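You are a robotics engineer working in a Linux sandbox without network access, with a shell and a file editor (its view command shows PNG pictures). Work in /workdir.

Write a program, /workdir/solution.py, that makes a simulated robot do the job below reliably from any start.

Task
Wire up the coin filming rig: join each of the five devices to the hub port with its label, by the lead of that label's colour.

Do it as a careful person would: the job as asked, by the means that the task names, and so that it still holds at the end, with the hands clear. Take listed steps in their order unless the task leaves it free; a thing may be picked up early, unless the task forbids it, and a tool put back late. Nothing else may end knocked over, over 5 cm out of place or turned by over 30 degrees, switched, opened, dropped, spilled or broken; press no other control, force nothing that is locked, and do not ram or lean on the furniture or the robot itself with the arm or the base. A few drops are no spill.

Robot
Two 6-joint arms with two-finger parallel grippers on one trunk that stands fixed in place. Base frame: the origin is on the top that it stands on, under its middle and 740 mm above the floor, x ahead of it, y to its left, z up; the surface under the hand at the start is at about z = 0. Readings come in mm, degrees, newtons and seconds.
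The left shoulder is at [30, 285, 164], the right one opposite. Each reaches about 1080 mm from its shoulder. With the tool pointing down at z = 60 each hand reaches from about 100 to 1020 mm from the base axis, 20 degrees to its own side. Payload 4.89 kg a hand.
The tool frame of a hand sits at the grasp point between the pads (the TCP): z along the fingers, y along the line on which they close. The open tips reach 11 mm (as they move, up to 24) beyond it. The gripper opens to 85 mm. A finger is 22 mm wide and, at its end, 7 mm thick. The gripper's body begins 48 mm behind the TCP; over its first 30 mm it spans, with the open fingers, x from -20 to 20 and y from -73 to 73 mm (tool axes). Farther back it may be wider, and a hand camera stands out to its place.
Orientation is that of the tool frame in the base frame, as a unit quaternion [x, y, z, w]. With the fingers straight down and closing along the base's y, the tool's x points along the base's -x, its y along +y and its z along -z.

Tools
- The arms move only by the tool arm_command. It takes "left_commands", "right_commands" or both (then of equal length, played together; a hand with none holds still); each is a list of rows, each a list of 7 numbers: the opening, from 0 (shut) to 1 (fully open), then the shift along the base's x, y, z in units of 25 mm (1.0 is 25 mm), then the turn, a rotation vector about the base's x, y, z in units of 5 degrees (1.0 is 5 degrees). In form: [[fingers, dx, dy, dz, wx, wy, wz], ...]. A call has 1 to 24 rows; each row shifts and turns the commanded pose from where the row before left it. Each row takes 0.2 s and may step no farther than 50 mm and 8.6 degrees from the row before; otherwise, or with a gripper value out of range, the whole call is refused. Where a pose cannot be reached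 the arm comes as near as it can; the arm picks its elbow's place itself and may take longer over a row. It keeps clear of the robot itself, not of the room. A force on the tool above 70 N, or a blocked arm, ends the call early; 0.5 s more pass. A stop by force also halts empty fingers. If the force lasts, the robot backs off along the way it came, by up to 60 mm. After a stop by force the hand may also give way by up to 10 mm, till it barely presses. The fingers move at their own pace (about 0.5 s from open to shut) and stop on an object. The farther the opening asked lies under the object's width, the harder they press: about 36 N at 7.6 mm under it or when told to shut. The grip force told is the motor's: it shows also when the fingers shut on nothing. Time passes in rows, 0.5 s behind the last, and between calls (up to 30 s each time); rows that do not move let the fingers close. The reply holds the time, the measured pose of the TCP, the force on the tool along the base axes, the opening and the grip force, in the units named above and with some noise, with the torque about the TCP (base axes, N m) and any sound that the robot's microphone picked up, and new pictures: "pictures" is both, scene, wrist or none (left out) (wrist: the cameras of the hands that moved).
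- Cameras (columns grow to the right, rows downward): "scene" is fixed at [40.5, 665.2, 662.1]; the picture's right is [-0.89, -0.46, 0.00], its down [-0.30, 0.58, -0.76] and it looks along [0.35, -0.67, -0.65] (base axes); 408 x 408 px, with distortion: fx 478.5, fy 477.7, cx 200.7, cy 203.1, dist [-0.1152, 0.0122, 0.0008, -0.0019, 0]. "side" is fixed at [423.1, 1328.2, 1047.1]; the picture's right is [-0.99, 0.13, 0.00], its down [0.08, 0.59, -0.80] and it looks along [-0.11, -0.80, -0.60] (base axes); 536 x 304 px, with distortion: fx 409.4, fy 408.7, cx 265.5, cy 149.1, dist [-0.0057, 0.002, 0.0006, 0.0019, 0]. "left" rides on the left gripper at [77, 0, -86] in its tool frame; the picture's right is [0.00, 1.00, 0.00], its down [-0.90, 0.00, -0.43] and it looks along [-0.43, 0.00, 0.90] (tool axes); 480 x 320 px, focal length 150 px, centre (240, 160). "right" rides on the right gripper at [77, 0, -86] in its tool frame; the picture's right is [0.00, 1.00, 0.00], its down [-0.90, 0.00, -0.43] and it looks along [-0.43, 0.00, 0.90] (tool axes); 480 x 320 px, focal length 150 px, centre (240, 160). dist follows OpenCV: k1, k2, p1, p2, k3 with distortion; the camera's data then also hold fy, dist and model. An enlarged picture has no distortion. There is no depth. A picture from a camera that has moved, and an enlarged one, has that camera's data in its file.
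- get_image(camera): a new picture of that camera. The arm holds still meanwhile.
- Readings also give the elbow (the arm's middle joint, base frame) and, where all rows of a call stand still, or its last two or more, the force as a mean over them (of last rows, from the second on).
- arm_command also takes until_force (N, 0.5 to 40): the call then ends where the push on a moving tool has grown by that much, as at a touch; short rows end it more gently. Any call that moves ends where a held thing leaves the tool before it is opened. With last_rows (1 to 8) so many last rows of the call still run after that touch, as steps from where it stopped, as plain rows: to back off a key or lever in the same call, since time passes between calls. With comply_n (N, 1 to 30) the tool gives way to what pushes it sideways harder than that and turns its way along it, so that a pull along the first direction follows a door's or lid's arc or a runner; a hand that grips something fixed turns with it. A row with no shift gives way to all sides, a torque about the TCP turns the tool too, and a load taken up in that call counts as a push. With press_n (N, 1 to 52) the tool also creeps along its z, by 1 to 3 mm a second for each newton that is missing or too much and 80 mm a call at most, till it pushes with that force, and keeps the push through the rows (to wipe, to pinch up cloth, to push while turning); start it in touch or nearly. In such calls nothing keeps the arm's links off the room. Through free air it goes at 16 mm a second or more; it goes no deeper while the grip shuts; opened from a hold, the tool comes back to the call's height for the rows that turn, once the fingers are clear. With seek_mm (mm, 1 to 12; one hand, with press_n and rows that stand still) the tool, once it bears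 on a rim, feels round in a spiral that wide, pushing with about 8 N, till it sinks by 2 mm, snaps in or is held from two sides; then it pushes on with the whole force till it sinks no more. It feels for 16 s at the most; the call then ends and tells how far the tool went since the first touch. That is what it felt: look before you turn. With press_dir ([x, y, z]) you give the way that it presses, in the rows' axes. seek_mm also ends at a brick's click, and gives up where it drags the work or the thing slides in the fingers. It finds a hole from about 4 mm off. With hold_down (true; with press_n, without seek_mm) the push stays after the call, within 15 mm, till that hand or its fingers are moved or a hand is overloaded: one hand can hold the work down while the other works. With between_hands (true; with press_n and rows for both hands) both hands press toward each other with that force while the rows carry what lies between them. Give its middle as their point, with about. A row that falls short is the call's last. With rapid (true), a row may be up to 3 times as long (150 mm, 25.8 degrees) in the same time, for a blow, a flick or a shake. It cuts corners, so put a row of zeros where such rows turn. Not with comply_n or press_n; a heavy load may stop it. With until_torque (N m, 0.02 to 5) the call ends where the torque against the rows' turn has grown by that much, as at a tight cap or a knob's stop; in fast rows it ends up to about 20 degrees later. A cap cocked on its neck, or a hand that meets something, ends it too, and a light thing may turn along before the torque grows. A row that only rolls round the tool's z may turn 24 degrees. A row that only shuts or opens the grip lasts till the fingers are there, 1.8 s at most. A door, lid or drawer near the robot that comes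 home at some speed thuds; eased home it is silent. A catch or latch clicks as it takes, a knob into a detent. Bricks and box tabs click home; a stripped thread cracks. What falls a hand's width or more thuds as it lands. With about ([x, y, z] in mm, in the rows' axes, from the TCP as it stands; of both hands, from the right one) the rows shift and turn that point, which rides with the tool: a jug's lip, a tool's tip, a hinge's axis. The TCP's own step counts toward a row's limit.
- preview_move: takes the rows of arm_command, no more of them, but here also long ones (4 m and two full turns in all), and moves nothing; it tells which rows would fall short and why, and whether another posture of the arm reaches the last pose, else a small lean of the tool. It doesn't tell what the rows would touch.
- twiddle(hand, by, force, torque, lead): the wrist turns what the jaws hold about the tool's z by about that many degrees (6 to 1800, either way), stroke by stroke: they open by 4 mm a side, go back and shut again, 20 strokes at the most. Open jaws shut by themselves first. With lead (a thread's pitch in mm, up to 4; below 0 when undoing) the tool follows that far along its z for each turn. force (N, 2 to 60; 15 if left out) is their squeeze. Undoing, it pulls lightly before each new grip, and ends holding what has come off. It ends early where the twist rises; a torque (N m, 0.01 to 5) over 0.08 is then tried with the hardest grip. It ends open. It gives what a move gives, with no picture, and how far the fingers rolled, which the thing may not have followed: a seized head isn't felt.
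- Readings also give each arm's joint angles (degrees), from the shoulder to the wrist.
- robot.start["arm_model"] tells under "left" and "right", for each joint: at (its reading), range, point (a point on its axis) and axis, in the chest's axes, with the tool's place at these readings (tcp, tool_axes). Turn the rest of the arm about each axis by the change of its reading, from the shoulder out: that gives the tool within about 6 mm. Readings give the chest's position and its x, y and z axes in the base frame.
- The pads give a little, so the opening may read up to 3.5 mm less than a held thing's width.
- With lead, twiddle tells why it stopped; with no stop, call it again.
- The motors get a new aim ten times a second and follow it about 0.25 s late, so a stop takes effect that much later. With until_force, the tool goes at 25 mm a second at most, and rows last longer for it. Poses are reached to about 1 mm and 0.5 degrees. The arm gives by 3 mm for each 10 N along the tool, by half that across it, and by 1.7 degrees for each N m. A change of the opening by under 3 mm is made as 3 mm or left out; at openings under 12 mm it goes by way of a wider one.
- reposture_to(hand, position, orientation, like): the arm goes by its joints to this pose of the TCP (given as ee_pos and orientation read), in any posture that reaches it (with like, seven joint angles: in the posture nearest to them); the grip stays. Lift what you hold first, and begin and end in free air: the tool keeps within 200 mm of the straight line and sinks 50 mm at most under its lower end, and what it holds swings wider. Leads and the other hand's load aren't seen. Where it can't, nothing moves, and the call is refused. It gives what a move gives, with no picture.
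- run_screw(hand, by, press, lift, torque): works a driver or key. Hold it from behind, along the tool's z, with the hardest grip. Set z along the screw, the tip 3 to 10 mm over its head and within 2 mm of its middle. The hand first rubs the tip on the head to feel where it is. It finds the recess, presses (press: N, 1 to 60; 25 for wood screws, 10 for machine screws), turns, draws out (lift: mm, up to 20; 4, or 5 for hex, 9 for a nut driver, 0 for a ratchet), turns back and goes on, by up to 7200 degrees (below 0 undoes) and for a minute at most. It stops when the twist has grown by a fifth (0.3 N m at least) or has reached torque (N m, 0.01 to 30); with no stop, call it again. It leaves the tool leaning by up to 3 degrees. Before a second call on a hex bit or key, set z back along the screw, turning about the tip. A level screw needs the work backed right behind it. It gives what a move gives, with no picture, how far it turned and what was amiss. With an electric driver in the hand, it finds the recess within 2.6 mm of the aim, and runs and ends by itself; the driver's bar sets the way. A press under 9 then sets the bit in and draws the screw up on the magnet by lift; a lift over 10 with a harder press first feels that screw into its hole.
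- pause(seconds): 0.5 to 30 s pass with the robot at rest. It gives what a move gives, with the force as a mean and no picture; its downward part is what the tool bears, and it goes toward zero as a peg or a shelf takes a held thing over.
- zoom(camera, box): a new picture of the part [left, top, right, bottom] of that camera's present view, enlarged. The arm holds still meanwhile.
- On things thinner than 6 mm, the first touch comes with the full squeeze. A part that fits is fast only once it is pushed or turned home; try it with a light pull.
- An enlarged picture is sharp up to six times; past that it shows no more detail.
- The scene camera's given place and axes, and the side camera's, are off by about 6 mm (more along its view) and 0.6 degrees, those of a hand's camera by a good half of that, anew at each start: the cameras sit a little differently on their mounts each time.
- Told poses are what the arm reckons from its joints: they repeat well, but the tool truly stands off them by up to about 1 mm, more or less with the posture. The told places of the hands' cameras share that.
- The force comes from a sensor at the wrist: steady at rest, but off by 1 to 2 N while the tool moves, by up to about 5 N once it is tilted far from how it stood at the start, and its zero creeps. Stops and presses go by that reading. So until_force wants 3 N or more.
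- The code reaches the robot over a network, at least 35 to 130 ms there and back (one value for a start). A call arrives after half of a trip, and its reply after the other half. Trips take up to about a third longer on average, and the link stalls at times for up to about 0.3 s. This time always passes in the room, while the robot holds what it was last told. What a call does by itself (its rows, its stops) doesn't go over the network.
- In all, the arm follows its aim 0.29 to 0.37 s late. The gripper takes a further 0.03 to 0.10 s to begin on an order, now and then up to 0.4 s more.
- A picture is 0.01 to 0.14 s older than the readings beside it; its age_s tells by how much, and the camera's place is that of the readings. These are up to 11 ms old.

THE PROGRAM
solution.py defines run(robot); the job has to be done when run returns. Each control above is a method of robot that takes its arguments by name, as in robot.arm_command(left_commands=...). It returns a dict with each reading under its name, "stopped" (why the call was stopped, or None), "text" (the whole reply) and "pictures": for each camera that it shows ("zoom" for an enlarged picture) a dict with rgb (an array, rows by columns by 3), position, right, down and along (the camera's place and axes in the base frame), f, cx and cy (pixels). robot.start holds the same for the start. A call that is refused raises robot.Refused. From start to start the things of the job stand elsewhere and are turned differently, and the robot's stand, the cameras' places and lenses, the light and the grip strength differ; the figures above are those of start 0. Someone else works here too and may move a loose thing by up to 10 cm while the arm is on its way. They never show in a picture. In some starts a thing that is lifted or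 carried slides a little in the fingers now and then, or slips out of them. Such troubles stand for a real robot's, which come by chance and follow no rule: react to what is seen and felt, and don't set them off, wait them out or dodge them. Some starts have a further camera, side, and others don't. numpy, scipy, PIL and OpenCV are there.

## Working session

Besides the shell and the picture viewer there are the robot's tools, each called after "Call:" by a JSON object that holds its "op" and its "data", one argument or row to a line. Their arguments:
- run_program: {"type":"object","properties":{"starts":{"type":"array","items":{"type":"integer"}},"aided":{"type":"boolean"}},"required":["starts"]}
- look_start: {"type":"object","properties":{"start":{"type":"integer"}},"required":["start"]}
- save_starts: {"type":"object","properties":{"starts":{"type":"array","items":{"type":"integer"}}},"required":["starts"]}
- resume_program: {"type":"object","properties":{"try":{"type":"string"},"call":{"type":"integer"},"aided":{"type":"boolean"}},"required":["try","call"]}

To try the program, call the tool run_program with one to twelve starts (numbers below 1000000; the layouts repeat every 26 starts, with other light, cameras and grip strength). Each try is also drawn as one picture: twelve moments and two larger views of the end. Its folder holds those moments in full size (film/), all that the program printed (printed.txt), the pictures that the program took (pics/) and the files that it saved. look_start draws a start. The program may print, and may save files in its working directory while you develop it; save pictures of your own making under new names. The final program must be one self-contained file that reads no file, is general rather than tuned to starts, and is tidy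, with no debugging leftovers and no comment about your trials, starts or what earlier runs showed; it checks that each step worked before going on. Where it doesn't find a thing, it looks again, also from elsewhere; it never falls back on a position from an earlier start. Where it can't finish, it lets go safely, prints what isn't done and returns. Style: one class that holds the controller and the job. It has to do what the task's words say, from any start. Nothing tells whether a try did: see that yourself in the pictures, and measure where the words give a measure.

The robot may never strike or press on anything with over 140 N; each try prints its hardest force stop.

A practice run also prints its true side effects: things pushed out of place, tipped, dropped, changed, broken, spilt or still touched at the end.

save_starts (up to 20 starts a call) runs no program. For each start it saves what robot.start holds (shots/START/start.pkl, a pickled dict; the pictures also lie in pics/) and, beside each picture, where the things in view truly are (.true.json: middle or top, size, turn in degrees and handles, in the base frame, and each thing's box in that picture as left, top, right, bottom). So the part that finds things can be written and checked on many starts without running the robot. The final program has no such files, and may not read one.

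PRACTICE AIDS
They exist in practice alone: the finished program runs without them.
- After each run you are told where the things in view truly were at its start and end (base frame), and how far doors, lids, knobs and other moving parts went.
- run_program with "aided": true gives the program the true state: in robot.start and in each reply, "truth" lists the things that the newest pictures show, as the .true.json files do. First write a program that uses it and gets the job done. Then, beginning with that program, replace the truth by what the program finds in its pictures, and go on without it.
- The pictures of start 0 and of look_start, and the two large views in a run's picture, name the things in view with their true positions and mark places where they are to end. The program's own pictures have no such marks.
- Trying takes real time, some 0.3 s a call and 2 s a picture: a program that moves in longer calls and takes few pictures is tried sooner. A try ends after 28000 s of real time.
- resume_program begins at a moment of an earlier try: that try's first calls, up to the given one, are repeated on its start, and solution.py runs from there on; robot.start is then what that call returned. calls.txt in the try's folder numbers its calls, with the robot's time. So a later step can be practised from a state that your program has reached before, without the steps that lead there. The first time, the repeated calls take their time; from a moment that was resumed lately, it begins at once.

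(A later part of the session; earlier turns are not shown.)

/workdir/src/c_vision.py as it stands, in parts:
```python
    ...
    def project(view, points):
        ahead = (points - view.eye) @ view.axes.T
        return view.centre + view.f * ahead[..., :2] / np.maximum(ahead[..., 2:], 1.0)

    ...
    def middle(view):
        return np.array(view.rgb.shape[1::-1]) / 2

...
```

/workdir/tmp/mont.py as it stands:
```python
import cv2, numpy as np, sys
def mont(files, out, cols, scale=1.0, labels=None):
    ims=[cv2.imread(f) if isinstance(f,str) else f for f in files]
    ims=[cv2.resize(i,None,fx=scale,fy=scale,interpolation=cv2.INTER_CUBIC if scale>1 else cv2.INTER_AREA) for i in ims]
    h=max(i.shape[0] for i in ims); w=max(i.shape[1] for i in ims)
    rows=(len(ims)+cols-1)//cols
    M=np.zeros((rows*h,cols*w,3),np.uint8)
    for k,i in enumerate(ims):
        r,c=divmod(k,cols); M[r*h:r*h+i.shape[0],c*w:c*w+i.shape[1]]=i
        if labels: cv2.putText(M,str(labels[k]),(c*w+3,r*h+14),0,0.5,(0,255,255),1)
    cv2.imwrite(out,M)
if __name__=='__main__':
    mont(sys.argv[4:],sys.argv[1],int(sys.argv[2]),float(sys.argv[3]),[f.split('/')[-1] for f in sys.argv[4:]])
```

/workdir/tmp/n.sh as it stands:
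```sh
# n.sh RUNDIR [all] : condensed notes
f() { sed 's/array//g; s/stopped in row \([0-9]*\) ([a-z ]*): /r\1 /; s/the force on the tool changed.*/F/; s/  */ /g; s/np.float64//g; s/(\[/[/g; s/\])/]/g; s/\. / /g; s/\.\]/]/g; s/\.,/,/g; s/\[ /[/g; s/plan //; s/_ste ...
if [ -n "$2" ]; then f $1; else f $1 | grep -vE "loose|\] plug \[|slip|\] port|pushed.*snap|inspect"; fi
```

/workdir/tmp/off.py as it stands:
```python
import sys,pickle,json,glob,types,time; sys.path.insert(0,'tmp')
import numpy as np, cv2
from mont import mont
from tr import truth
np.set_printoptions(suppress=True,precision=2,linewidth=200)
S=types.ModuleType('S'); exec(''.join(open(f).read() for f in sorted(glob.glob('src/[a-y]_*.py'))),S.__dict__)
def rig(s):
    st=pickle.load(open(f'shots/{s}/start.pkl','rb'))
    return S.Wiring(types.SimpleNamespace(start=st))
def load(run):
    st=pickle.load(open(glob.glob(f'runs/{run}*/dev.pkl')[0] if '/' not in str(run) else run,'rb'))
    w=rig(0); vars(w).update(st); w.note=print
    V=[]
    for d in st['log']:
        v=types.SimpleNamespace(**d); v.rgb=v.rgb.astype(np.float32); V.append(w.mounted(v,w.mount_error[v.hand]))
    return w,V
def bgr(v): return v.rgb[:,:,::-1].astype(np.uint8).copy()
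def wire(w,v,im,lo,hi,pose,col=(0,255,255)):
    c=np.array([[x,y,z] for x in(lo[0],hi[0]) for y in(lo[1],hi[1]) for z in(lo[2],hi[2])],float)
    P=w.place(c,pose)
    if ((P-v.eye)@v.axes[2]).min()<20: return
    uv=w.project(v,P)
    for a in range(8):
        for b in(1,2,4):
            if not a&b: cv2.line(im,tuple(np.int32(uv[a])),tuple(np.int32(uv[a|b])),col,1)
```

```bash
cd /workdir; sh tmp/n.sh 055_start366 | cut -c1-135 | grep -v "held\|pushed" | head -40; echo; sh tmp/n.sh 055_start380 | cut -c1-135 | grep -B4 -A3 SETBACK; echo;  sh tmp/n.sh 055_start386 all | cut -c1-135 | grep -B5 -A1 SETBACK; python3 - <<'E'
import sys; sys.path.insert(0,'tmp')
from off import *
w,V=load('runs/055_start375/dev.pkl')
vs=[v for v in V if v.tag=='look_round' and v.hand=='left']
ims=[];lab=[]
for t in (125,168,270,430,465,505):
    c=[v for v in vs if v.clock>t-3][:4]
    v=min(c,key=lambda v:np.abs(w.project(v,np.array([350,130,6.]))/w.middle(v)-1).max())
    ims.append(bgr(v)[::-1,::-1].copy()); lab.append(f'{v.clock:.0f}')
mont(ims,'tmp/m1.png',3,1,lab)
E
```

```text
[41] {'h': [415 10 0] 'y': [415 370 1] 'b': [415 170 -1] 'r': [415 270 0] 'g': [415 -320 0] 'w': [408 -180 0]} [415.6 9.75] {right 'lef
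[45] shift red hub [371 192 114] 2.38 0.0 (12 right [0 -8 0] [380 340] [371 192 114] [321 307 114])
[93] plug red hub [325 288 108] 2.4 0.0 (12 left [0 0 -15] [270 -286] [325 288 108] [383 48 -0])
[141] plug red red [258 224 119] 2.4 0.0 (12 left [0 0 -11] [270 -286] [258 224 119] [383 270 -1])
[187] shift white hub [371 -127 -99] 1.93 0.0 None
[187] plug white white [314 -119 -105] 1.85 0.0 (20 right [0 0 -15] [270 286] [314 -119 -105] [381 -179 -0])
[232] shift white hub [383 -176 -68] 1.54 1.27 (5 right [0 0 -10] [270 286] [354 -35 -70] [265 -20 -70])
[283] shift white hub [403 -304 137] 1.64 0.0 None
[283] shift white hub [388 -182 203] 0 0.96 None
[283] shift white hub [403 -304 137] 1.64 0.0 None
[283] shift white hub [388 -182 203] 0 0.96 None
[283] plug yellow hub [149 327 106] 2.4 0.0 (12 right [0 0 -20] [330 -20] [149 327 106] [388 86 -0])
[361] plug yellow yellow [105 313 105] 2.18 0.01 (12 right [0 0 -20] [330 -20] [105 313 105] [387 369 1])
[386] SETBACK the right arm was stopped on its way (r3 F
[422] shift white hub [311 -7 75] 0 0.11 (5 right [0 0 0] [270 286] [305 -58 109] [327 -110 102])
[462] shift white hub [377 -175 -55] 1.75 1.15 (5 right [0 0 0] [270 286] [351 -144 -52] [313 -174 -69])
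[480] SETBACK the right arm was stopped on its way (r4 F
[499] shift white hub [373 -177 -62] 1.89 1.23 (5 right [0 0 0] [270 286] [343 -131 -59] [304 -154 -73])
[534] shift white hub [347 -181 -57] 1.59 0.67 (5 right [0 0 0] [270 286] [318 -135 -72] [341 -92 -59])
[602] shift white hub [382 -148 157] 1.4 0.09 None
[602] shift yellow yellow [106 312 112] 2.3 0.01 (5 right [0 0 0] [270 286] [170 104 123] [259 -35 123])
[646] plug yellow yellow [194 169 111] 2.4 0.0 (12 left [0 0 -6] [270 -286] [194 169 111] [387 369 0])
[706] shift white hub [386 248 158] 1.94 0.55 None
[706] shift white hub [386 248 158] 1.94 0.55 (20 left [-180 0 -10] [270 -286] [386 248 158] [315 192 189])
[713] tilted 0.27 [382.23 261.47 9.83 165.98 -59.43 -10.27] 0.33
[713] lost [379.53 255.84 5.99 146.1 0.05 0.14] 0.27
[713] SETBACK the white plug is not as it was seen
[739] shift white hub [314 4 67] 0 0.11 (5 right [0 0 10] [270 286] [324 -102 118] [354 -187 118])
[760] SETBACK the right arm was stopped on its way (r4 F
[782] plug white hub [381 -125 10] 2.15 0.0 (20 right [0 0 -15] [270 286] [381 -125 10] [388 -28 -0])
[787] tilted 0.28 [378.19 -127.16 9.58 9.37 28.42 4.42] 1.0
[821] entered True -0.39 [-0.3 0.1 2.6]
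[834] plug blue blue [181 3 -64] 2.39 0.0 (17 left [0 0 -20] [270 -286] [181 3 -64] [388 170 -1])
[881] plug blue hub [142 -19 -91] 2.36 0.0 (17 right [0 0 -15] [270 286] [142 -19 -91] [388 9 0])
[931] shift green hub [222 -403 -104] 2.4 0.02 (5 right [0 0 -10] [270 286] [268 -234 -104] [307 -74 -104])
[1005] plug green green [221 -242 -105] 2.4 0.03 (16 left [0 0 -15] [560 -300] [221 -242 -105] [384 -320 -1])
[1058] plug green hub [292 -368 -107] 2.4 0.01 (16 right [0 0 -25] [270 286] [292 -368 -107] [384 -66 -0])
[1116] filled 10

[454] plug blue hub [177 -97 -53] 2.18 0.01 (17 right [0 0 -15] [270 286] [177 -97 -53] [389 60 -0])
[469] held 16.7 [3.18 0 0.01 -0 -0 15.21]
[502] plug blue blue [216 -56 -102] 2.0 0.1 (17 left [0 0 -15] [270 -286] [216 -56 -102] [388 221 -0])
[515] held 17.2 [2.63 -0 -1.15 -0 -0 15.33]
[519] SETBACK the left arm was stopped on its way (r7 F
[549] held 20.0 [4.3 -0 1.2 -0 -0 15.24]
[554] pushed [2.59 0.57 -1.23 0.52 0.18 0.29] [4.5 3.0 -0.4]
[559] pushed [5.99 0.69 -0.97 0.29 0.22 1.68] [-0.6 1.4 0.1]

[321] pushed [0.15 -0.41 0.05 -0.07 -0.17 0.95] snap [-2.7 -1.0 -0.8]
[328] plug green hub [307 -434 -73] 2.4 0.0 (16 left [0 0 0] [560 -300] [307 -434 -73] [384 -116 -0])
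[340] loose [307.07 -434.22 5.95 -74.15 -2.62 2.48] 1.0
[340] plug [307.1 -434.07 6.03 -73.86 -0.42 0.61] 1.0
[346] held 16.0 [2.5 -0 4.25 0 -0 0.06]
[372] SETBACK the green port of the hub is not where it was
[406] inspect green hub 0.77 0.0 -0.0 0.0 0.0
```

View /workdir/tmp/m1.png

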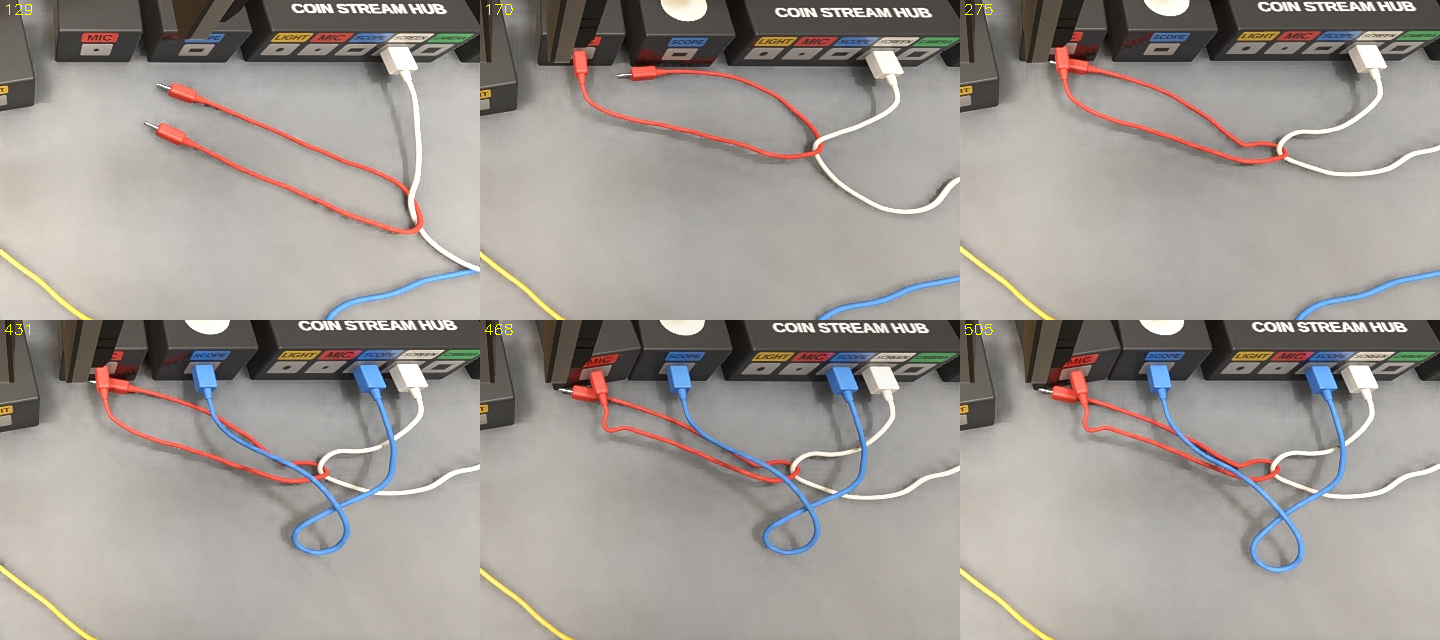

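```bash
cd /workdir && cat tmp/final.py && python3 tmp/final.py && python3 -m py_compile solution.py && wc solution.py && awk 'length>120' solution.py | wc -l && cp solution.py tmp/final_v4.py && grep -n "note(\|open(\|print(" solution.py
```

```text
import glob,re
s=''.join(open(f).read() for f in sorted(glob.glob('/workdir/src/[a-y]_*.py')))
s=''.join(l for l in s.splitlines(True) if 'self.note(' not in l)
s=re.sub(r'\n{3,}(    )',r'\n\n\1',s).rstrip()+'\n\n\ndef run(robot):\n    Wiring(robot).work()\n'
open('/workdir/solution.py','w').write(s)
 1474  9490 82429 solution.py
0
1426:            print(f"Setback: {setback}.")
1470:            print(f"Not done: the {colour} lead is not home in the {BOXES[name][0]}.")
```

```bash
cd /workdir && sed -n 1,520p solution.py
```

```text
"""Wire up the coin filming rig.

Each of the five leads goes from the hub port with its colour to the device with the same label.
Everything is found with the hand cameras. Lengths are in mm, angles in degrees, forces in N.

A pose is [x, y, z, yaw, roll, pitch]. A plug's pose is that of the middle of its housing, a
box's that of the middle of its front at port height; their x axis is the way a plug goes in.
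A hand's pose is that of the point between its fingertips; with no roll and pitch the fingers
point straight down, and its camera rides behind it.
"""
from types import SimpleNamespace

import cv2
import numpy as np
from scipy import ndimage
from scipy.optimize import least_squares
from scipy.spatial.distance import cdist
from scipy.spatial.transform import Rotation

HANDS = ("left", "right")
OTHER = {"left": "right", "right": "left"}
SIDE = {"left": 1, "right": -1}
DOWN = np.diag([-1.0, 1.0, -1.0])       # tool axes of a hand with no yaw, roll or pitch
FINGERTIP = 23.6                        # beyond the TCP, with the fingers nearly shut
BENCH = (480, 620)                      # how far ahead and to each side leads are looked for

# Plugs: housing width, rounding of its edges, length of the metal tip.
PLUGS = {"yellow": (12, 3.0, 10), "red": (12, 3.0, 14), "blue": (17, 1.3, 9),
         "white": (20, 1.3, 9), "green": (16, 1.3, 13)}
COLOURS = tuple(PLUGS)
HOUSING_LENGTH, HOUSING_HEIGHT = 26, 12
CORD, LEAD = 5, 480                     # thickness and length of a lead
PITCHES = (-25, -20, -15, -11, -8, -6, -4, -2, 0)      # of a hand that takes a plug to its port
HANDLE_PITCHES = (-35, -20, -10, 0, 10, 20, 35)        # of a hand that only moves a plug or a lead
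CEILING = 140                           # how high a lead is carried at most
FINGER_GAP = 3.5                        # between a housing and each open finger
HUES = {"yellow": 48, "red": 5, "blue": 213, "green": 122}
HUE_SPREAD = {"yellow": 17, "red": 17, "blue": 35, "green": 40}
LEAST_RELIEF = {"yellow": 0.14, "red": 0.2, "blue": 0.15, "white": 0.17, "green": 0.12}

# How far a plug's pose may be off a guess: along, across, up, yaw, roll, pitch.
LYING = np.array([5, 5, 0.3, 15, 1, 1])
LOOSE = np.array([5, 5, 2, 15, 8, 5])
TILTED = np.array([6, 6, 4, 20, 15, 15])
HELD = np.array([3, 0.3, 2, 0.7, 1, 4])
SEATED = np.array([5, 2, 0.1, 4, 1, 1])

# Boxes: name, half the width, usual distance along the row from the hub, and the block that holds
# what stands on it (from and to behind the front, half the width, from and to what height).
BOXES = {"yellow": ("ring light", 45, 360, (57, 84, 52, 60, 252)),
         "red": ("microphone", 40, 260, (48, 90, 20, 60, 193)),
         "blue": ("microscope", 43, 160, (22, 98, 20, 60, 211)),
         "hub": ("hub", 100, 0, (55, 95, 90, 60, 70)),
         "white": ("monitor", 65, -190, (62, 92, 74, 60, 182)),
         "green": ("video camera", 45, -330, (20, 98, 35, 178, 221))}
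BOX_DEPTH, BOX_HEIGHT = 100, 60
PORT_HEIGHT, PORT_PITCH = 26, 38
PLATE, LABEL, LABEL_RISE = (30, 20.4), (34, 14), 20.4

# The room: walls, from the front of the row at the hub, and the camera mast between the arms.
BACK_WALL, SIDE_WALL = 310, -590
MAST_FOOT, MAST = ([-150, -45, 0], [55, 45, 110]), ([-250, -30, 0], [10, 30, 1000])
MARGIN, LEAST_ROOM = 18, 5              # what an arm keeps from everything: on its way, at work

# The arms: foot of the left one, height of the shoulder, lengths of the links, sideways offset of
# the wrist, and the limits of the joints from the foot out.
FOOT, SHOULDER = np.array([60.0, 420.0, 0.0]), 164
UPPER_ARM, FOREARM, WRIST_LINK, HAND_LENGTH, WRIST_OFFSET = 425, 392, 100, 242, 134
JOINT_LIMITS = np.array([[-165, 165], [-90, 107], [12, 156], [-60, 265], [12, 165], [-172, 172]])
FOLD = 117.3                            # the elbow folds by this and a third of the next joint at most

# Balls that cover a hand, in the tool frame: x, y, z, radius. The first four are the fingers.
HAND_BALLS = np.array([
    [0, -13, 12, 11], [0, 13, 12, 11], [0, -17, -8, 13], [0, 17, -8, 13],
    [0, -34, -27, 12], [0, 34, -27, 12], [0, -44, -47, 12], [0, 44, -47, 12],
    [0, -52, -68, 14], [0, 52, -68, 14], [0, 0, -36, 19], [0, 0, -62, 30],
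    [0, 0, -105, 41], [0, 0, -135, 39], [0, 0, -165, 39], [0, 0, -195, 42],
    [80, -14, -98, 24], [80, 14, -98, 24], [50, 0, -125, 25], [-44, 0, -93, 12], [-44, 0, -110, 12]])


class Wiring:
    """The controller of both arms and the job that they do."""

    def __init__(self, robot):
        self.robot = robot
        self.state = robot.start
        self.heard, self.in_doubt, self.idle = "", False, 0
        self.boxes, self.slots = {}, {}
        self.calibrated, self.filled, self.ajar = set(), set(), set()
        self.misses, self.pressed, self.random = [], [], np.random.default_rng(0)
        self.cleared, self.in_the_way = [], None
        self.bench = np.array([365.0, 60.0])
        self.pose = {hand: self.measured(hand) for hand in HANDS}
        self.opening = {hand: 85.0 for hand in HANDS}
        self.mount_error = {hand: np.zeros(6) for hand in HANDS}
        self.mount_place, self.mount_axes = {}, {}
        for hand in HANDS:
            picture = robot.start["pictures"][hand]
            axes = np.array([picture["right"], picture["down"], picture["along"]], float)
            tool = Rotation.from_quat(self.state[hand + "_orientation"]).as_matrix()
            self.mount_place[hand] = axes @ np.subtract(picture["position"], self.state[hand + "_ee_pos"])
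            self.mount_axes[hand] = axes @ tool

    # ------------------------------------------------------------------ poses

    @staticmethod
    def shift(x=0.0, y=0.0, z=0.0, yaw=0.0, roll=0.0, pitch=0.0):
        return np.array([x, y, z, yaw, roll, pitch], float)

    @staticmethod
    def axes(pose):
        angles = np.array(pose, float)[..., 3:]
        turns = Rotation.from_euler("ZXY", angles.reshape(-1, 3), degrees=True)
        return turns.as_matrix().reshape(*angles.shape, 3)

    @staticmethod
    def as_pose(point, axes, yaw_near=0.0):
        turns = Rotation.from_matrix(axes.reshape(-1, 3, 3))
        angles = turns.as_euler("ZXY", degrees=True).reshape(axes.shape[:-1])
        angles[..., 0] += 360 * np.round((yaw_near - angles[..., 0]) / 360)
        return np.concatenate([point, angles], -1)

    def place(self, points, pose):
        """Points given in the frame of a pose, in the base frame."""
        return np.asarray(points, float) @ self.axes(pose).T + np.asarray(pose, float)[:3]

    def beside(self, pose, offset):
        """The pose that has this offset, itself a pose, in the frame of another."""
        pose, offset, axes = np.asarray(pose), np.asarray(offset), self.axes(pose)
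        return self.as_pose(pose[..., :3] + (axes @ offset[..., :3, None])[..., 0],
                            axes @ self.axes(offset), pose[..., 3] + offset[..., 3])

    def offset(self, pose, other):
        """Another pose in the frame of this one."""
        axes = self.axes(pose)
        return self.as_pose(np.subtract(other[:3], pose[:3]) @ axes, axes.T @ self.axes(other))

    def tool(self, poses):
        """The TCP and the tool axes of hand poses."""
        axes = self.axes(poses) @ DOWN
        return np.asarray(poses, float)[..., :3] - FINGERTIP * axes[..., 2], axes

    def measured(self, hand, yaw_near=0.0):
        axes = Rotation.from_quat(self.state[hand + "_orientation"]).as_matrix()
        return self.as_pose(self.state[hand + "_ee_pos"] + FINGERTIP * axes[:, 2], axes @ DOWN, yaw_near)

    # ------------------------------------------------------------------ keeping clear

    def arm(self, hand, poses):
        """For hand poses: balls that cover the arm, their radii, and its joint angles.

        The right arm is the mirror image of the left. The angles are NaN out of reach.
        """
        mirror = np.array([1, SIDE[hand], 1])
        tcp, axes = self.tool(np.atleast_2d(poses) * [*mirror, SIDE[hand], SIDE[hand], 1])
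        up, shoulder = np.array([0.0, 0.0, 1.0]), FOOT + [0, 0, SHOULDER]
        wrist = tcp - HAND_LENGTH * axes[..., 2]
        with np.errstate(invalid="ignore", divide="ignore"):
            x, y, z = (wrist - shoulder).T
            radius = np.sqrt(x ** 2 + y ** 2 - WRIST_OFFSET ** 2)
            pan = np.arctan2(y, x) + np.arctan2(WRIST_OFFSET, radius)
            out = np.c_[np.cos(pan), np.sin(pan), 0 * pan]
            across = np.cross(up, out)
            bend = np.arccos(-np.sum(axes[..., 2] * across, 1))
            link = np.cross(axes[..., 2], across) / np.sin(bend)[:, None]
            slope = np.arctan2(np.sum(link * out, 1), link[:, 2])
            radius, z = radius - WRIST_LINK * np.sin(slope), z - WRIST_LINK * np.cos(slope)
            elbow = np.arccos((radius ** 2 + z ** 2 - UPPER_ARM ** 2 - FOREARM ** 2)
                              / (2 * UPPER_ARM * FOREARM))
            lift = np.arctan2(radius, z) - np.arctan2(FOREARM * np.sin(elbow),
                                                      UPPER_ARM + FOREARM * np.cos(elbow))
        spin = np.arctan2(-np.sum(link * axes[..., 1], 1), -np.sum(link * axes[..., 0], 1))
        joints = np.degrees(np.c_[-pan, lift, elbow, lift + elbow + np.pi / 2 - slope, bend, spin])
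        top = shoulder + UPPER_ARM * (np.sin(lift)[:, None] * out + np.cos(lift)[:, None] * up)
        knee = wrist - WRIST_LINK * link
        tubes = [(FOOT + 60 * up + 0 * out, shoulder + 0 * out, 2, 70),
                 (shoulder - 70 * across, shoulder - 145 * across, 2, 66),
                 (shoulder - 138 * across, top - 138 * across, 9, 56),
                 (top - 145 * across, top, 3, 66),
                 (top - 7 * across, knee + 127 * across, 9, 46),
                 (knee + 145 * across, knee - 15 * across, 4, 47),
                 (knee, wrist + 15 * link, 3, 47),
                 (wrist, wrist - 15 * axes[..., 2], 2, 47)]
        balls = [tcp[:, None] + np.einsum("nij,kj->nki", axes, HAND_BALLS[:, :3])]
        balls += [np.linspace(a, b, count, axis=1) for a, b, count, _ in tubes]
        radii = np.concatenate([HAND_BALLS[:, 3]] + [[size] * count for _, _, count, size in tubes])
        return np.concatenate(balls, 1) * mirror, radii, joints

    def clearance(self, hand, poses, other, touching=None, slid=0.0):
        """How far the arm keeps from everything at each pose, with the other hand at its own pose.

        Several poses of the other hand give a row for each. The fingers may touch the bench, and
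        the box named by touching, which is taken to have slid back by so much. A degree to a
        joint's limit counts as 3 mm, out of reach as -100.
        """
        balls, radii, joints = self.arm(hand, poses)
        play = np.c_[joints - JOINT_LIMITS[:, 0], JOINT_LIMITS[:, 1] - joints,
                     FOLD + joints[:, 3] / 3 - joints[:, 2]].min(1)
        unwound = np.abs(joints[:, 5] - joints[:, 0] - SIDE[hand] * np.atleast_2d(poses)[:, 3]) < 150
        allowed = unwound & (play > 0)
        balls = balls[allowed]
        x, y, z = np.moveaxis(balls, 2, 0)
        hand_part, foot = slice(len(HAND_BALLS)), slice(len(HAND_BALLS), len(HAND_BALLS) + 2)
        lowest = z + 5
        lowest[:, :4] = lowest[:, foot] = 1000
        gaps = [lowest, self.bench[0] + BACK_WALL - x, y - self.bench[1] - SIDE_WALL]

        def block(local, low, high):
            return np.linalg.norm(local - np.clip(local, low, high), axis=2)

        for name, box in self.boxes.items():
            _, half, _, (front, back, top_half, bottom, top) = BOXES[name]
            local = (balls - [*box[:2], 0]) @ self.axes(box) - [slid * (name == touching), 0, 0]
            low = block(local, [0, -half, 0], [BOX_DEPTH, half, BOX_HEIGHT])
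            low[:, :4] += 30 * (name == touching)
            gaps += [low, block(local, [front, -top_half, bottom], [back, top_half, top])]
        gaps += [block(balls, *MAST_FOOT), block(balls, *MAST)]
        own = slice(foot.start, foot.start + 13)
        inner = np.linalg.norm(balls[:, hand_part, None] - balls[:, None, own], axis=3) - radii[own]
        gaps = np.min(gaps, 0)
        gaps[:, hand_part] = np.minimum(gaps[:, hand_part], inner.min(2))
        others, sizes, _ = self.arm(OTHER[hand], other)
        sizes += 10
        sizes[own] += 14
        sizes[:4] += 12
        rooms = np.full((len(others), len(allowed)), -100.0)
        for room, centres in zip(rooms, others):
            apart = (cdist(balls.reshape(-1, 3), centres) - sizes).min(1).reshape(gaps.shape)
            room[allowed] = np.minimum((np.minimum(gaps, apart) - radii).min(1), 2 + 3 * play[allowed])
        return rooms if np.ndim(other) > 1 else rooms[0]

    def way(self, poses, step=25.0, turn=7.0):
        """Poses at even steps along the straight pieces between these."""
        way = [np.asarray(poses[0], float)]
        for a, b in zip(poses, poses[1:]):
            (tcp_a, tcp_b), (axes_a, axes_b) = self.tool([a, b])
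            angle = max(np.degrees(Rotation.from_matrix(axes_b @ axes_a.T).magnitude()),
                        np.linalg.norm(np.subtract(b, a)[3:]))
            count = int(np.ceil(max(np.linalg.norm(tcp_b - tcp_a) / step, angle / turn, 1)))
            way += list(np.linspace(a, b, count + 1)[1:])
        return np.array(way)

    def route(self, hand, start, goal, other, ceiling=400, margin=MARGIN, rounds=1):
        """Waypoints from start to goal that keep the arm clear, or None."""
        ends = self.clearance(hand, [start, goal], other)
        if ends[1] < 0:
            return None

        def is_clear(*poses):
            way = self.way(poses)
            wanted = np.minimum.reduce([
                np.full(len(way), margin),
                ends[0] - 2 + 0.1 * np.linalg.norm(way[:, :3] - start[:3], axis=1),
                ends[1] - 2 + 0.1 * np.linalg.norm(way[:, :3] - goal[:3], axis=1)])
            return (self.clearance(hand, way, other) >= wanted).all()

        if is_clear(start, goal):
            return [goal]
        # Two trees of clear ways grow through random stops, from the start and from the goal.
        random, trees = np.random.default_rng(0), ([[start]], [[goal]])
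        for _ in range(rounds):
            stops = start + random.uniform(size=(200, 6)) * (goal - start)
            stops += random.uniform(size=(200, 1)) * random.normal(0, [100, 100, 0, 20, 0, 5], (200, 6))
            stops[:, 2] = random.uniform(60, ceiling, 200)
            stops = stops[self.clearance(hand, stops, other) > margin]
            for stop in stops[np.argsort(cdist(stops, [start, goal]).sum(1))]:
                ways = []
                for tree in trees:
                    nearest = sorted(tree[1:], key=lambda way: np.linalg.norm(way[-1] - stop))[:2]
                    way = next((way for way in tree[:1] + nearest if is_clear(way[-1], stop)), None)
                    if way:
                        ways.append(way)
                        tree.append(way + [stop])
                if len(ways) == 2:
                    return ways[0][1:] + [stop] + ways[1][::-1]
        return None

    # ------------------------------------------------------------------ moving

    def play(self, ways, **options):
        """Send each hand along its poses, one to a row. Gives False if that ended early."""
        length = max(map(len, ways.values()))
        for first in range(0, length, 24):
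            commands = {}
            for hand, way in ways.items():
                way = [self.pose[hand]] + [way[min(k, len(way) - 1)]
                                           for k in range(first, min(first + 24, length))]
                tcp, axes = self.tool(way)
                turns = Rotation.from_matrix(axes[1:] @ axes[:-1].transpose(0, 2, 1))
                commands[hand + "_commands"] = np.c_[
                    np.full(len(way) - 1, self.opening[hand] / 85), np.diff(tcp, axis=0) / 25,
                    turns.as_rotvec(degrees=True) / 5].tolist()
                self.pose[hand] = np.array(way[-1], float)
            self.state = self.robot.arm_command(**commands, pictures="none", **options)
            self.heard += str(self.state.get("heard", ""))
            short = any("out of reach" in key for key in self.state)
            if self.state["stopped"] or short or "press_n" in options:
                for hand in ways:
                    self.pose[hand] = self.measured(hand, self.pose[hand][3])
                return False
        return True

    def eased(self, hand, points, step):
        """Rows through these waypoints that slow down at each."""
        rows, last = [], self.pose[hand]
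        for point in points:
            if np.abs(point - last).max() > 0.01:
                way = self.way([last, point], step)
                rows += [*way[1:-1], 0.7 * point + 0.3 * way[-2], point]
            last = point
        return rows + [last]

    def move(self, hand, *points, step=40.0, **options):
        """Move a hand through free air, straight from waypoint to waypoint."""
        if not self.play({hand: self.eased(hand, points, step)}, **options):
            raise RuntimeError(f"the {hand} arm was stopped on its way ({self.state['stopped']})")

    def travel(self, hand, goal, ceiling=400, **options):
        """Move a hand to a pose by a way that is clear."""
        if np.abs(goal - self.pose[hand]).max() < 0.1:
            return
        for margin, rounds in ((MARGIN, 1), (10, 1), (LEAST_ROOM, 4), (0, 8)):
            points = self.route(hand, self.pose[hand], goal, self.pose[OTHER[hand]], ceiling, margin, rounds)
            if points is not None:
                return self.move(hand, *points, **options)
        raise RuntimeError(f"the {hand} arm has no clear way")

    def settle(self, hand, goal):
        """Move a hand to a pose nearby and take out what it then still stands off."""
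        self.move(hand, goal, step=15.0)
        error = goal - self.measured(hand, goal[3])
        if np.abs(error[:3]).max() > 0.25:
            self.move(hand, self.pose[hand] + np.clip(error, -2, 2))

    def grip(self, hand, opening):
        """Set the fingers and give the opening that they reach."""
        self.opening[hand] = opening
        self.play({hand: [self.pose[hand]] * 3})
        return self.state[hand + "_opening"]

    def move_both(self, goals):
        """Move both hands straight, each within its own half of the bench."""
        if not self.play({hand: self.eased(hand, goals[hand], 40.0) for hand in goals}):
            raise RuntimeError(f"an arm was stopped on its way ({self.state['stopped']})")

    @staticmethod
    def home(hand, pitch=0.0):
        """The pose from which a hand looks over its half of the bench."""
        return np.array([270 - 1.5 * pitch, 286 * SIDE[hand], 246, 0, 0, pitch])

    @staticmethod
    def parking(hand):
        """Poses in which a hand is out of the other one's way."""
        return np.array([[x, y * SIDE[hand], z, 0, 0, 0] for x, y, z
                         in ((270, 286, 246), (380, 340, 340), (560, 300, 400), (330, -20, 510))], float)

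    # ------------------------------------------------------------------ pictures

    def zoom(self, hand, middle, width):
        """An enlarged picture of a hand camera; middle and width are in pixels of the whole view."""
        whole = self.robot.start["pictures"][hand]["rgb"].shape[1::-1]
        size = np.array([3, 2]) * int(np.clip(width, whole[0] / 6 + 1, whole[0]) / 3)
        corner = np.clip(np.asarray(middle) - size / 2, 0, whole - size).astype(int)
        reply = self.robot.zoom(camera=hand, box=[*corner.tolist(), *(corner + size).tolist()])
        return self.view(hand, reply["pictures"]["zoom"], self.state[hand + "_ee_pos"])

    def look(self, hand, point, span):
        """An enlarged picture that is about span mm wide at this point."""
        whole = dict(self.robot.start["pictures"][hand])
        tool = Rotation.from_quat(self.state[hand + "_orientation"]).as_matrix()
        whole["right"], whole["down"], whole["along"] = self.mount_axes[hand] @ tool.T
        view = self.view(hand, whole, self.state[hand + "_ee_pos"])
        point = np.asarray(point, float)[:3]
        return self.zoom(hand, self.project(view, point), span / self.pixel_size(view, point))

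    def view(self, hand, picture, tcp):
        """A picture of a hand camera together with where that camera truly was."""
        view = SimpleNamespace(
            hand=hand, tcp=np.array(tcp, float), rgb=picture["rgb"].astype(np.float32),
            told=np.array([picture["right"], picture["down"], picture["along"]], float),
            f=picture["f"], centre=np.array([picture["cx"], picture["cy"]], float))
        return self.mounted(view, self.mount_error[hand])

    def mounted(self, view, error):
        """Place a view's camera, given the shift and turn of the camera on its mount."""
        view.eye = view.tcp + (self.mount_place[view.hand] + error[:3]) @ view.told
        view.axes = Rotation.from_rotvec(error[3:], degrees=True).as_matrix() @ view.told
        return view

    @staticmethod
    def project(view, points):
        ahead = (points - view.eye) @ view.axes.T
        return view.centre + view.f * ahead[..., :2] / np.maximum(ahead[..., 2:], 1.0)

    @staticmethod
    def pixel_size(view, points):
        """Millimetres per pixel at these points."""
        return (points - view.eye) @ view.axes[2] / view.f

    @staticmethod
    def sample(image, pixels):
        """Interpolated values of a one-channel image; NaN outside it."""
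        return ndimage.map_coordinates(image, [pixels[..., 1] - 0.5, pixels[..., 0] - 0.5],
                                       order=1, cval=np.nan)

    def colour_at(self, view, points):
        pixels = self.project(view, points)
        return np.stack([self.sample(view.rgb[..., k], pixels) for k in range(3)], -1)

    def edges(self, image, pixels, normals, reach):
        """The steepest fall of the image along each normal: its pixel and how far it falls."""
        steps = np.arange(-reach - 1.5, reach + 1.6, 0.5)
        profile = self.sample(image, pixels[:, None] + steps[:, None] * normals[:, None])
        fall = ndimage.gaussian_filter1d(profile[:, :-2] - profile[:, 2:], 1.2, axis=1)
        fall = np.where(np.isnan(fall).any(1, keepdims=True), 0.0, fall)
        steps = steps[1:-1]
        peak = 1 + np.argmax((fall * np.exp(-0.5 * (steps / (reach + 1)) ** 2))[:, 1:-1], 1)
        before, top, after = (fall[np.arange(len(peak)), peak + k] for k in (-1, 0, 1))
        between = 0.5 * (before - after) / np.minimum(before - 2 * top + after, -1e-9)
        offset = steps[peak] + 0.5 * np.clip(between, -1, 1)
        return pixels + offset[:, None] * normals, top

    # ------------------------------------------------------------------ finding ports

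    @staticmethod
    def port_outline(offsets):
        """Points on the rims of the plates and labels of a box, and their outward normals."""
        points, normals = [], []
        for offset in offsets:
            for (width, height), rise in ((PLATE, 0), (LABEL, LABEL_RISE)):
                for sign in (-1, 1):
                    for t in np.linspace(3 - width / 2, width / 2 - 3, 10):
                        points.append([0, offset + t, rise + sign * height / 2])
                        normals.append([0, 0, sign])
                    for t in np.linspace(3 - height / 2, height / 2 - 3, 6):
                        points.append([0, offset + sign * width / 2, rise + t])
                        normals.append([0, sign, 0])
        return np.array(points, float), np.array(normals, float)

    def fit_ports(self, view, pose, offsets):
        """Fit a box's pose to the rims of its plates and labels.

        Gives the pose, the share of the rims that was seen, and the edges it rests on.
        """
        image = np.log(view.rgb.max(2) + 25)
        rim, outward = self.port_outline(offsets)
        pose, height_doubt = np.array(pose, float), 0.02 if view.hand in self.calibrated else 8
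        for reach in (2.5, 1.5, 1.0, 0.7):
            pixels = self.project(view, self.place(rim, pose))
            along = self.project(view, self.place(rim + np.cross(outward, [1, 0, 0]), pose))
            normals = (along - pixels)[:, ::-1] * [1, -1]
            out = self.project(view, self.place(rim + outward, pose)) - pixels
            normals *= (np.sign(np.sum(normals * out, 1)) /
                        np.maximum(np.linalg.norm(normals, axis=1), 1e-9))[:, None]
            scale = max(self.pixel_size(view, pose[:3]), 0.1)
            found, fall = self.edges(image, pixels, normals, max(reach / scale, 1.5))
            seen = fall > 0.05
            if seen.sum() < 20:
                return pose, 0.0, None
            edges = (rim[seen], found[seen], normals[seen])

            def misfit(free):
                return np.r_[self.rim_misfit(view, [*free, 0, 0], *edges),
                             (free[2] - PORT_HEIGHT) / height_doubt]

            fit = least_squares(misfit, pose[:4], loss="soft_l1", f_scale=0.4)
            pose[:4] = fit.x
        close = np.abs(fit.fun[:-1]) < max(0.9, 0.45 / scale)
        return pose, close.sum() / len(rim), tuple(part[close] for part in edges)

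    def rim_misfit(self, view, pose, rim, found, normals):
        return np.sum((self.project(view, self.place(rim, pose)) - found) * normals, 1)

    def label_colour(self, view, port):
        """The colour of a port's label, judged against the grey plate under it."""
        spots = np.array([[0, t, z] for t in np.linspace(-12, 12, 9) for z in (-5, -4, 4, 5)])
        label = self.colour_at(view, self.place(spots + [0, 0, LABEL_RISE], port))
        plate = self.colour_at(view, self.place(spots * [1, 1, 1.6], port))
        tint = np.median(np.nan_to_num(label), 0) / (np.median(np.nan_to_num(plate), 0) + 1)
        return self.colour_name(tint)

    @staticmethod
    def colour_name(rgb):
        hue, saturation, _ = cv2.cvtColor(np.float32(rgb)[None, None], cv2.COLOR_RGB2HSV)[0, 0]
        if saturation < 0.28:
            return "white"
        return min(HUES, key=lambda colour: abs((hue - HUES[colour] + 180) % 360 - 180))

    def lead_across(self, view, colour, port):
        """The colour of another lead that shows where a plug of this colour is to meet its port, or None."""
        half = PLUGS[colour][0] // 2 + 1
        spots = np.mgrid[0:1, -half:half + 1, -9:7].reshape(3, -1).T
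        rim = np.mgrid[0:1, -13:14, 7:10].reshape(3, -1).T
        plate = np.median(np.nan_to_num(self.colour_at(view, self.place(rim, port))), 0)
        tints = np.nan_to_num(self.colour_at(view, self.place(spots, port))) / (plate + 1)
        marked = (np.ptp(tints, axis=1) > 0.5) | (tints.min(1) > 1.3)
        other = self.colour_name(np.median(tints[marked], 0)) if marked.mean() > 0.06 else colour
        return None if other == colour else other

    def spot_ports(self, view):
        """All ports in a view, as (quality, colour, pose): a light plate under a label, on black."""
        image = cv2.GaussianBlur(np.log(view.rgb.max(2) + 25), (0, 0), 0.8)
        spots = np.mgrid[220:520:1.5, -640:640:2.5, PORT_HEIGHT:PORT_HEIGHT + 1].reshape(3, -1).T
        spots = spots[np.isfinite(self.sample(image, self.project(view, spots)))]
        level = [self.sample(image, self.project(view, spots + [0, y, z]))
                 for y, z in ((0, 8), (0, 16), (-14, -15), (14, -15), (0, 30.5))]
        spots = spots[np.minimum(*level[:2]) - np.maximum(np.minimum(*level[2:4]), level[4]) > 0.2]
        rim, outward = self.port_outline([0])
        probes = np.vstack([rim[::2] - 1.8 * outward[::2], rim[::2] + 1.8 * outward[::2]])
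        yaws = np.arange(-48, 49, 8)
        scores = np.zeros((len(yaws), len(spots)))
        for score, yaw in zip(scores, yaws):
            values = self.sample(image, self.project(
                view, spots[:, None] + self.place(probes, [0, 0, 0, yaw, 0, 0])))
            step = np.nan_to_num(np.subtract(*np.split(values, 2, axis=1)))
            score[:] = np.clip(step, -0.3, 0.3).mean(1)
        ports = []
        while len(spots) and scores.max() > 0.13:
            turn, best = np.unravel_index(scores.argmax(), scores.shape)
            pose, quality, _ = self.fit_ports(view, [*spots[best], yaws[turn], 0, 0], [0])
```

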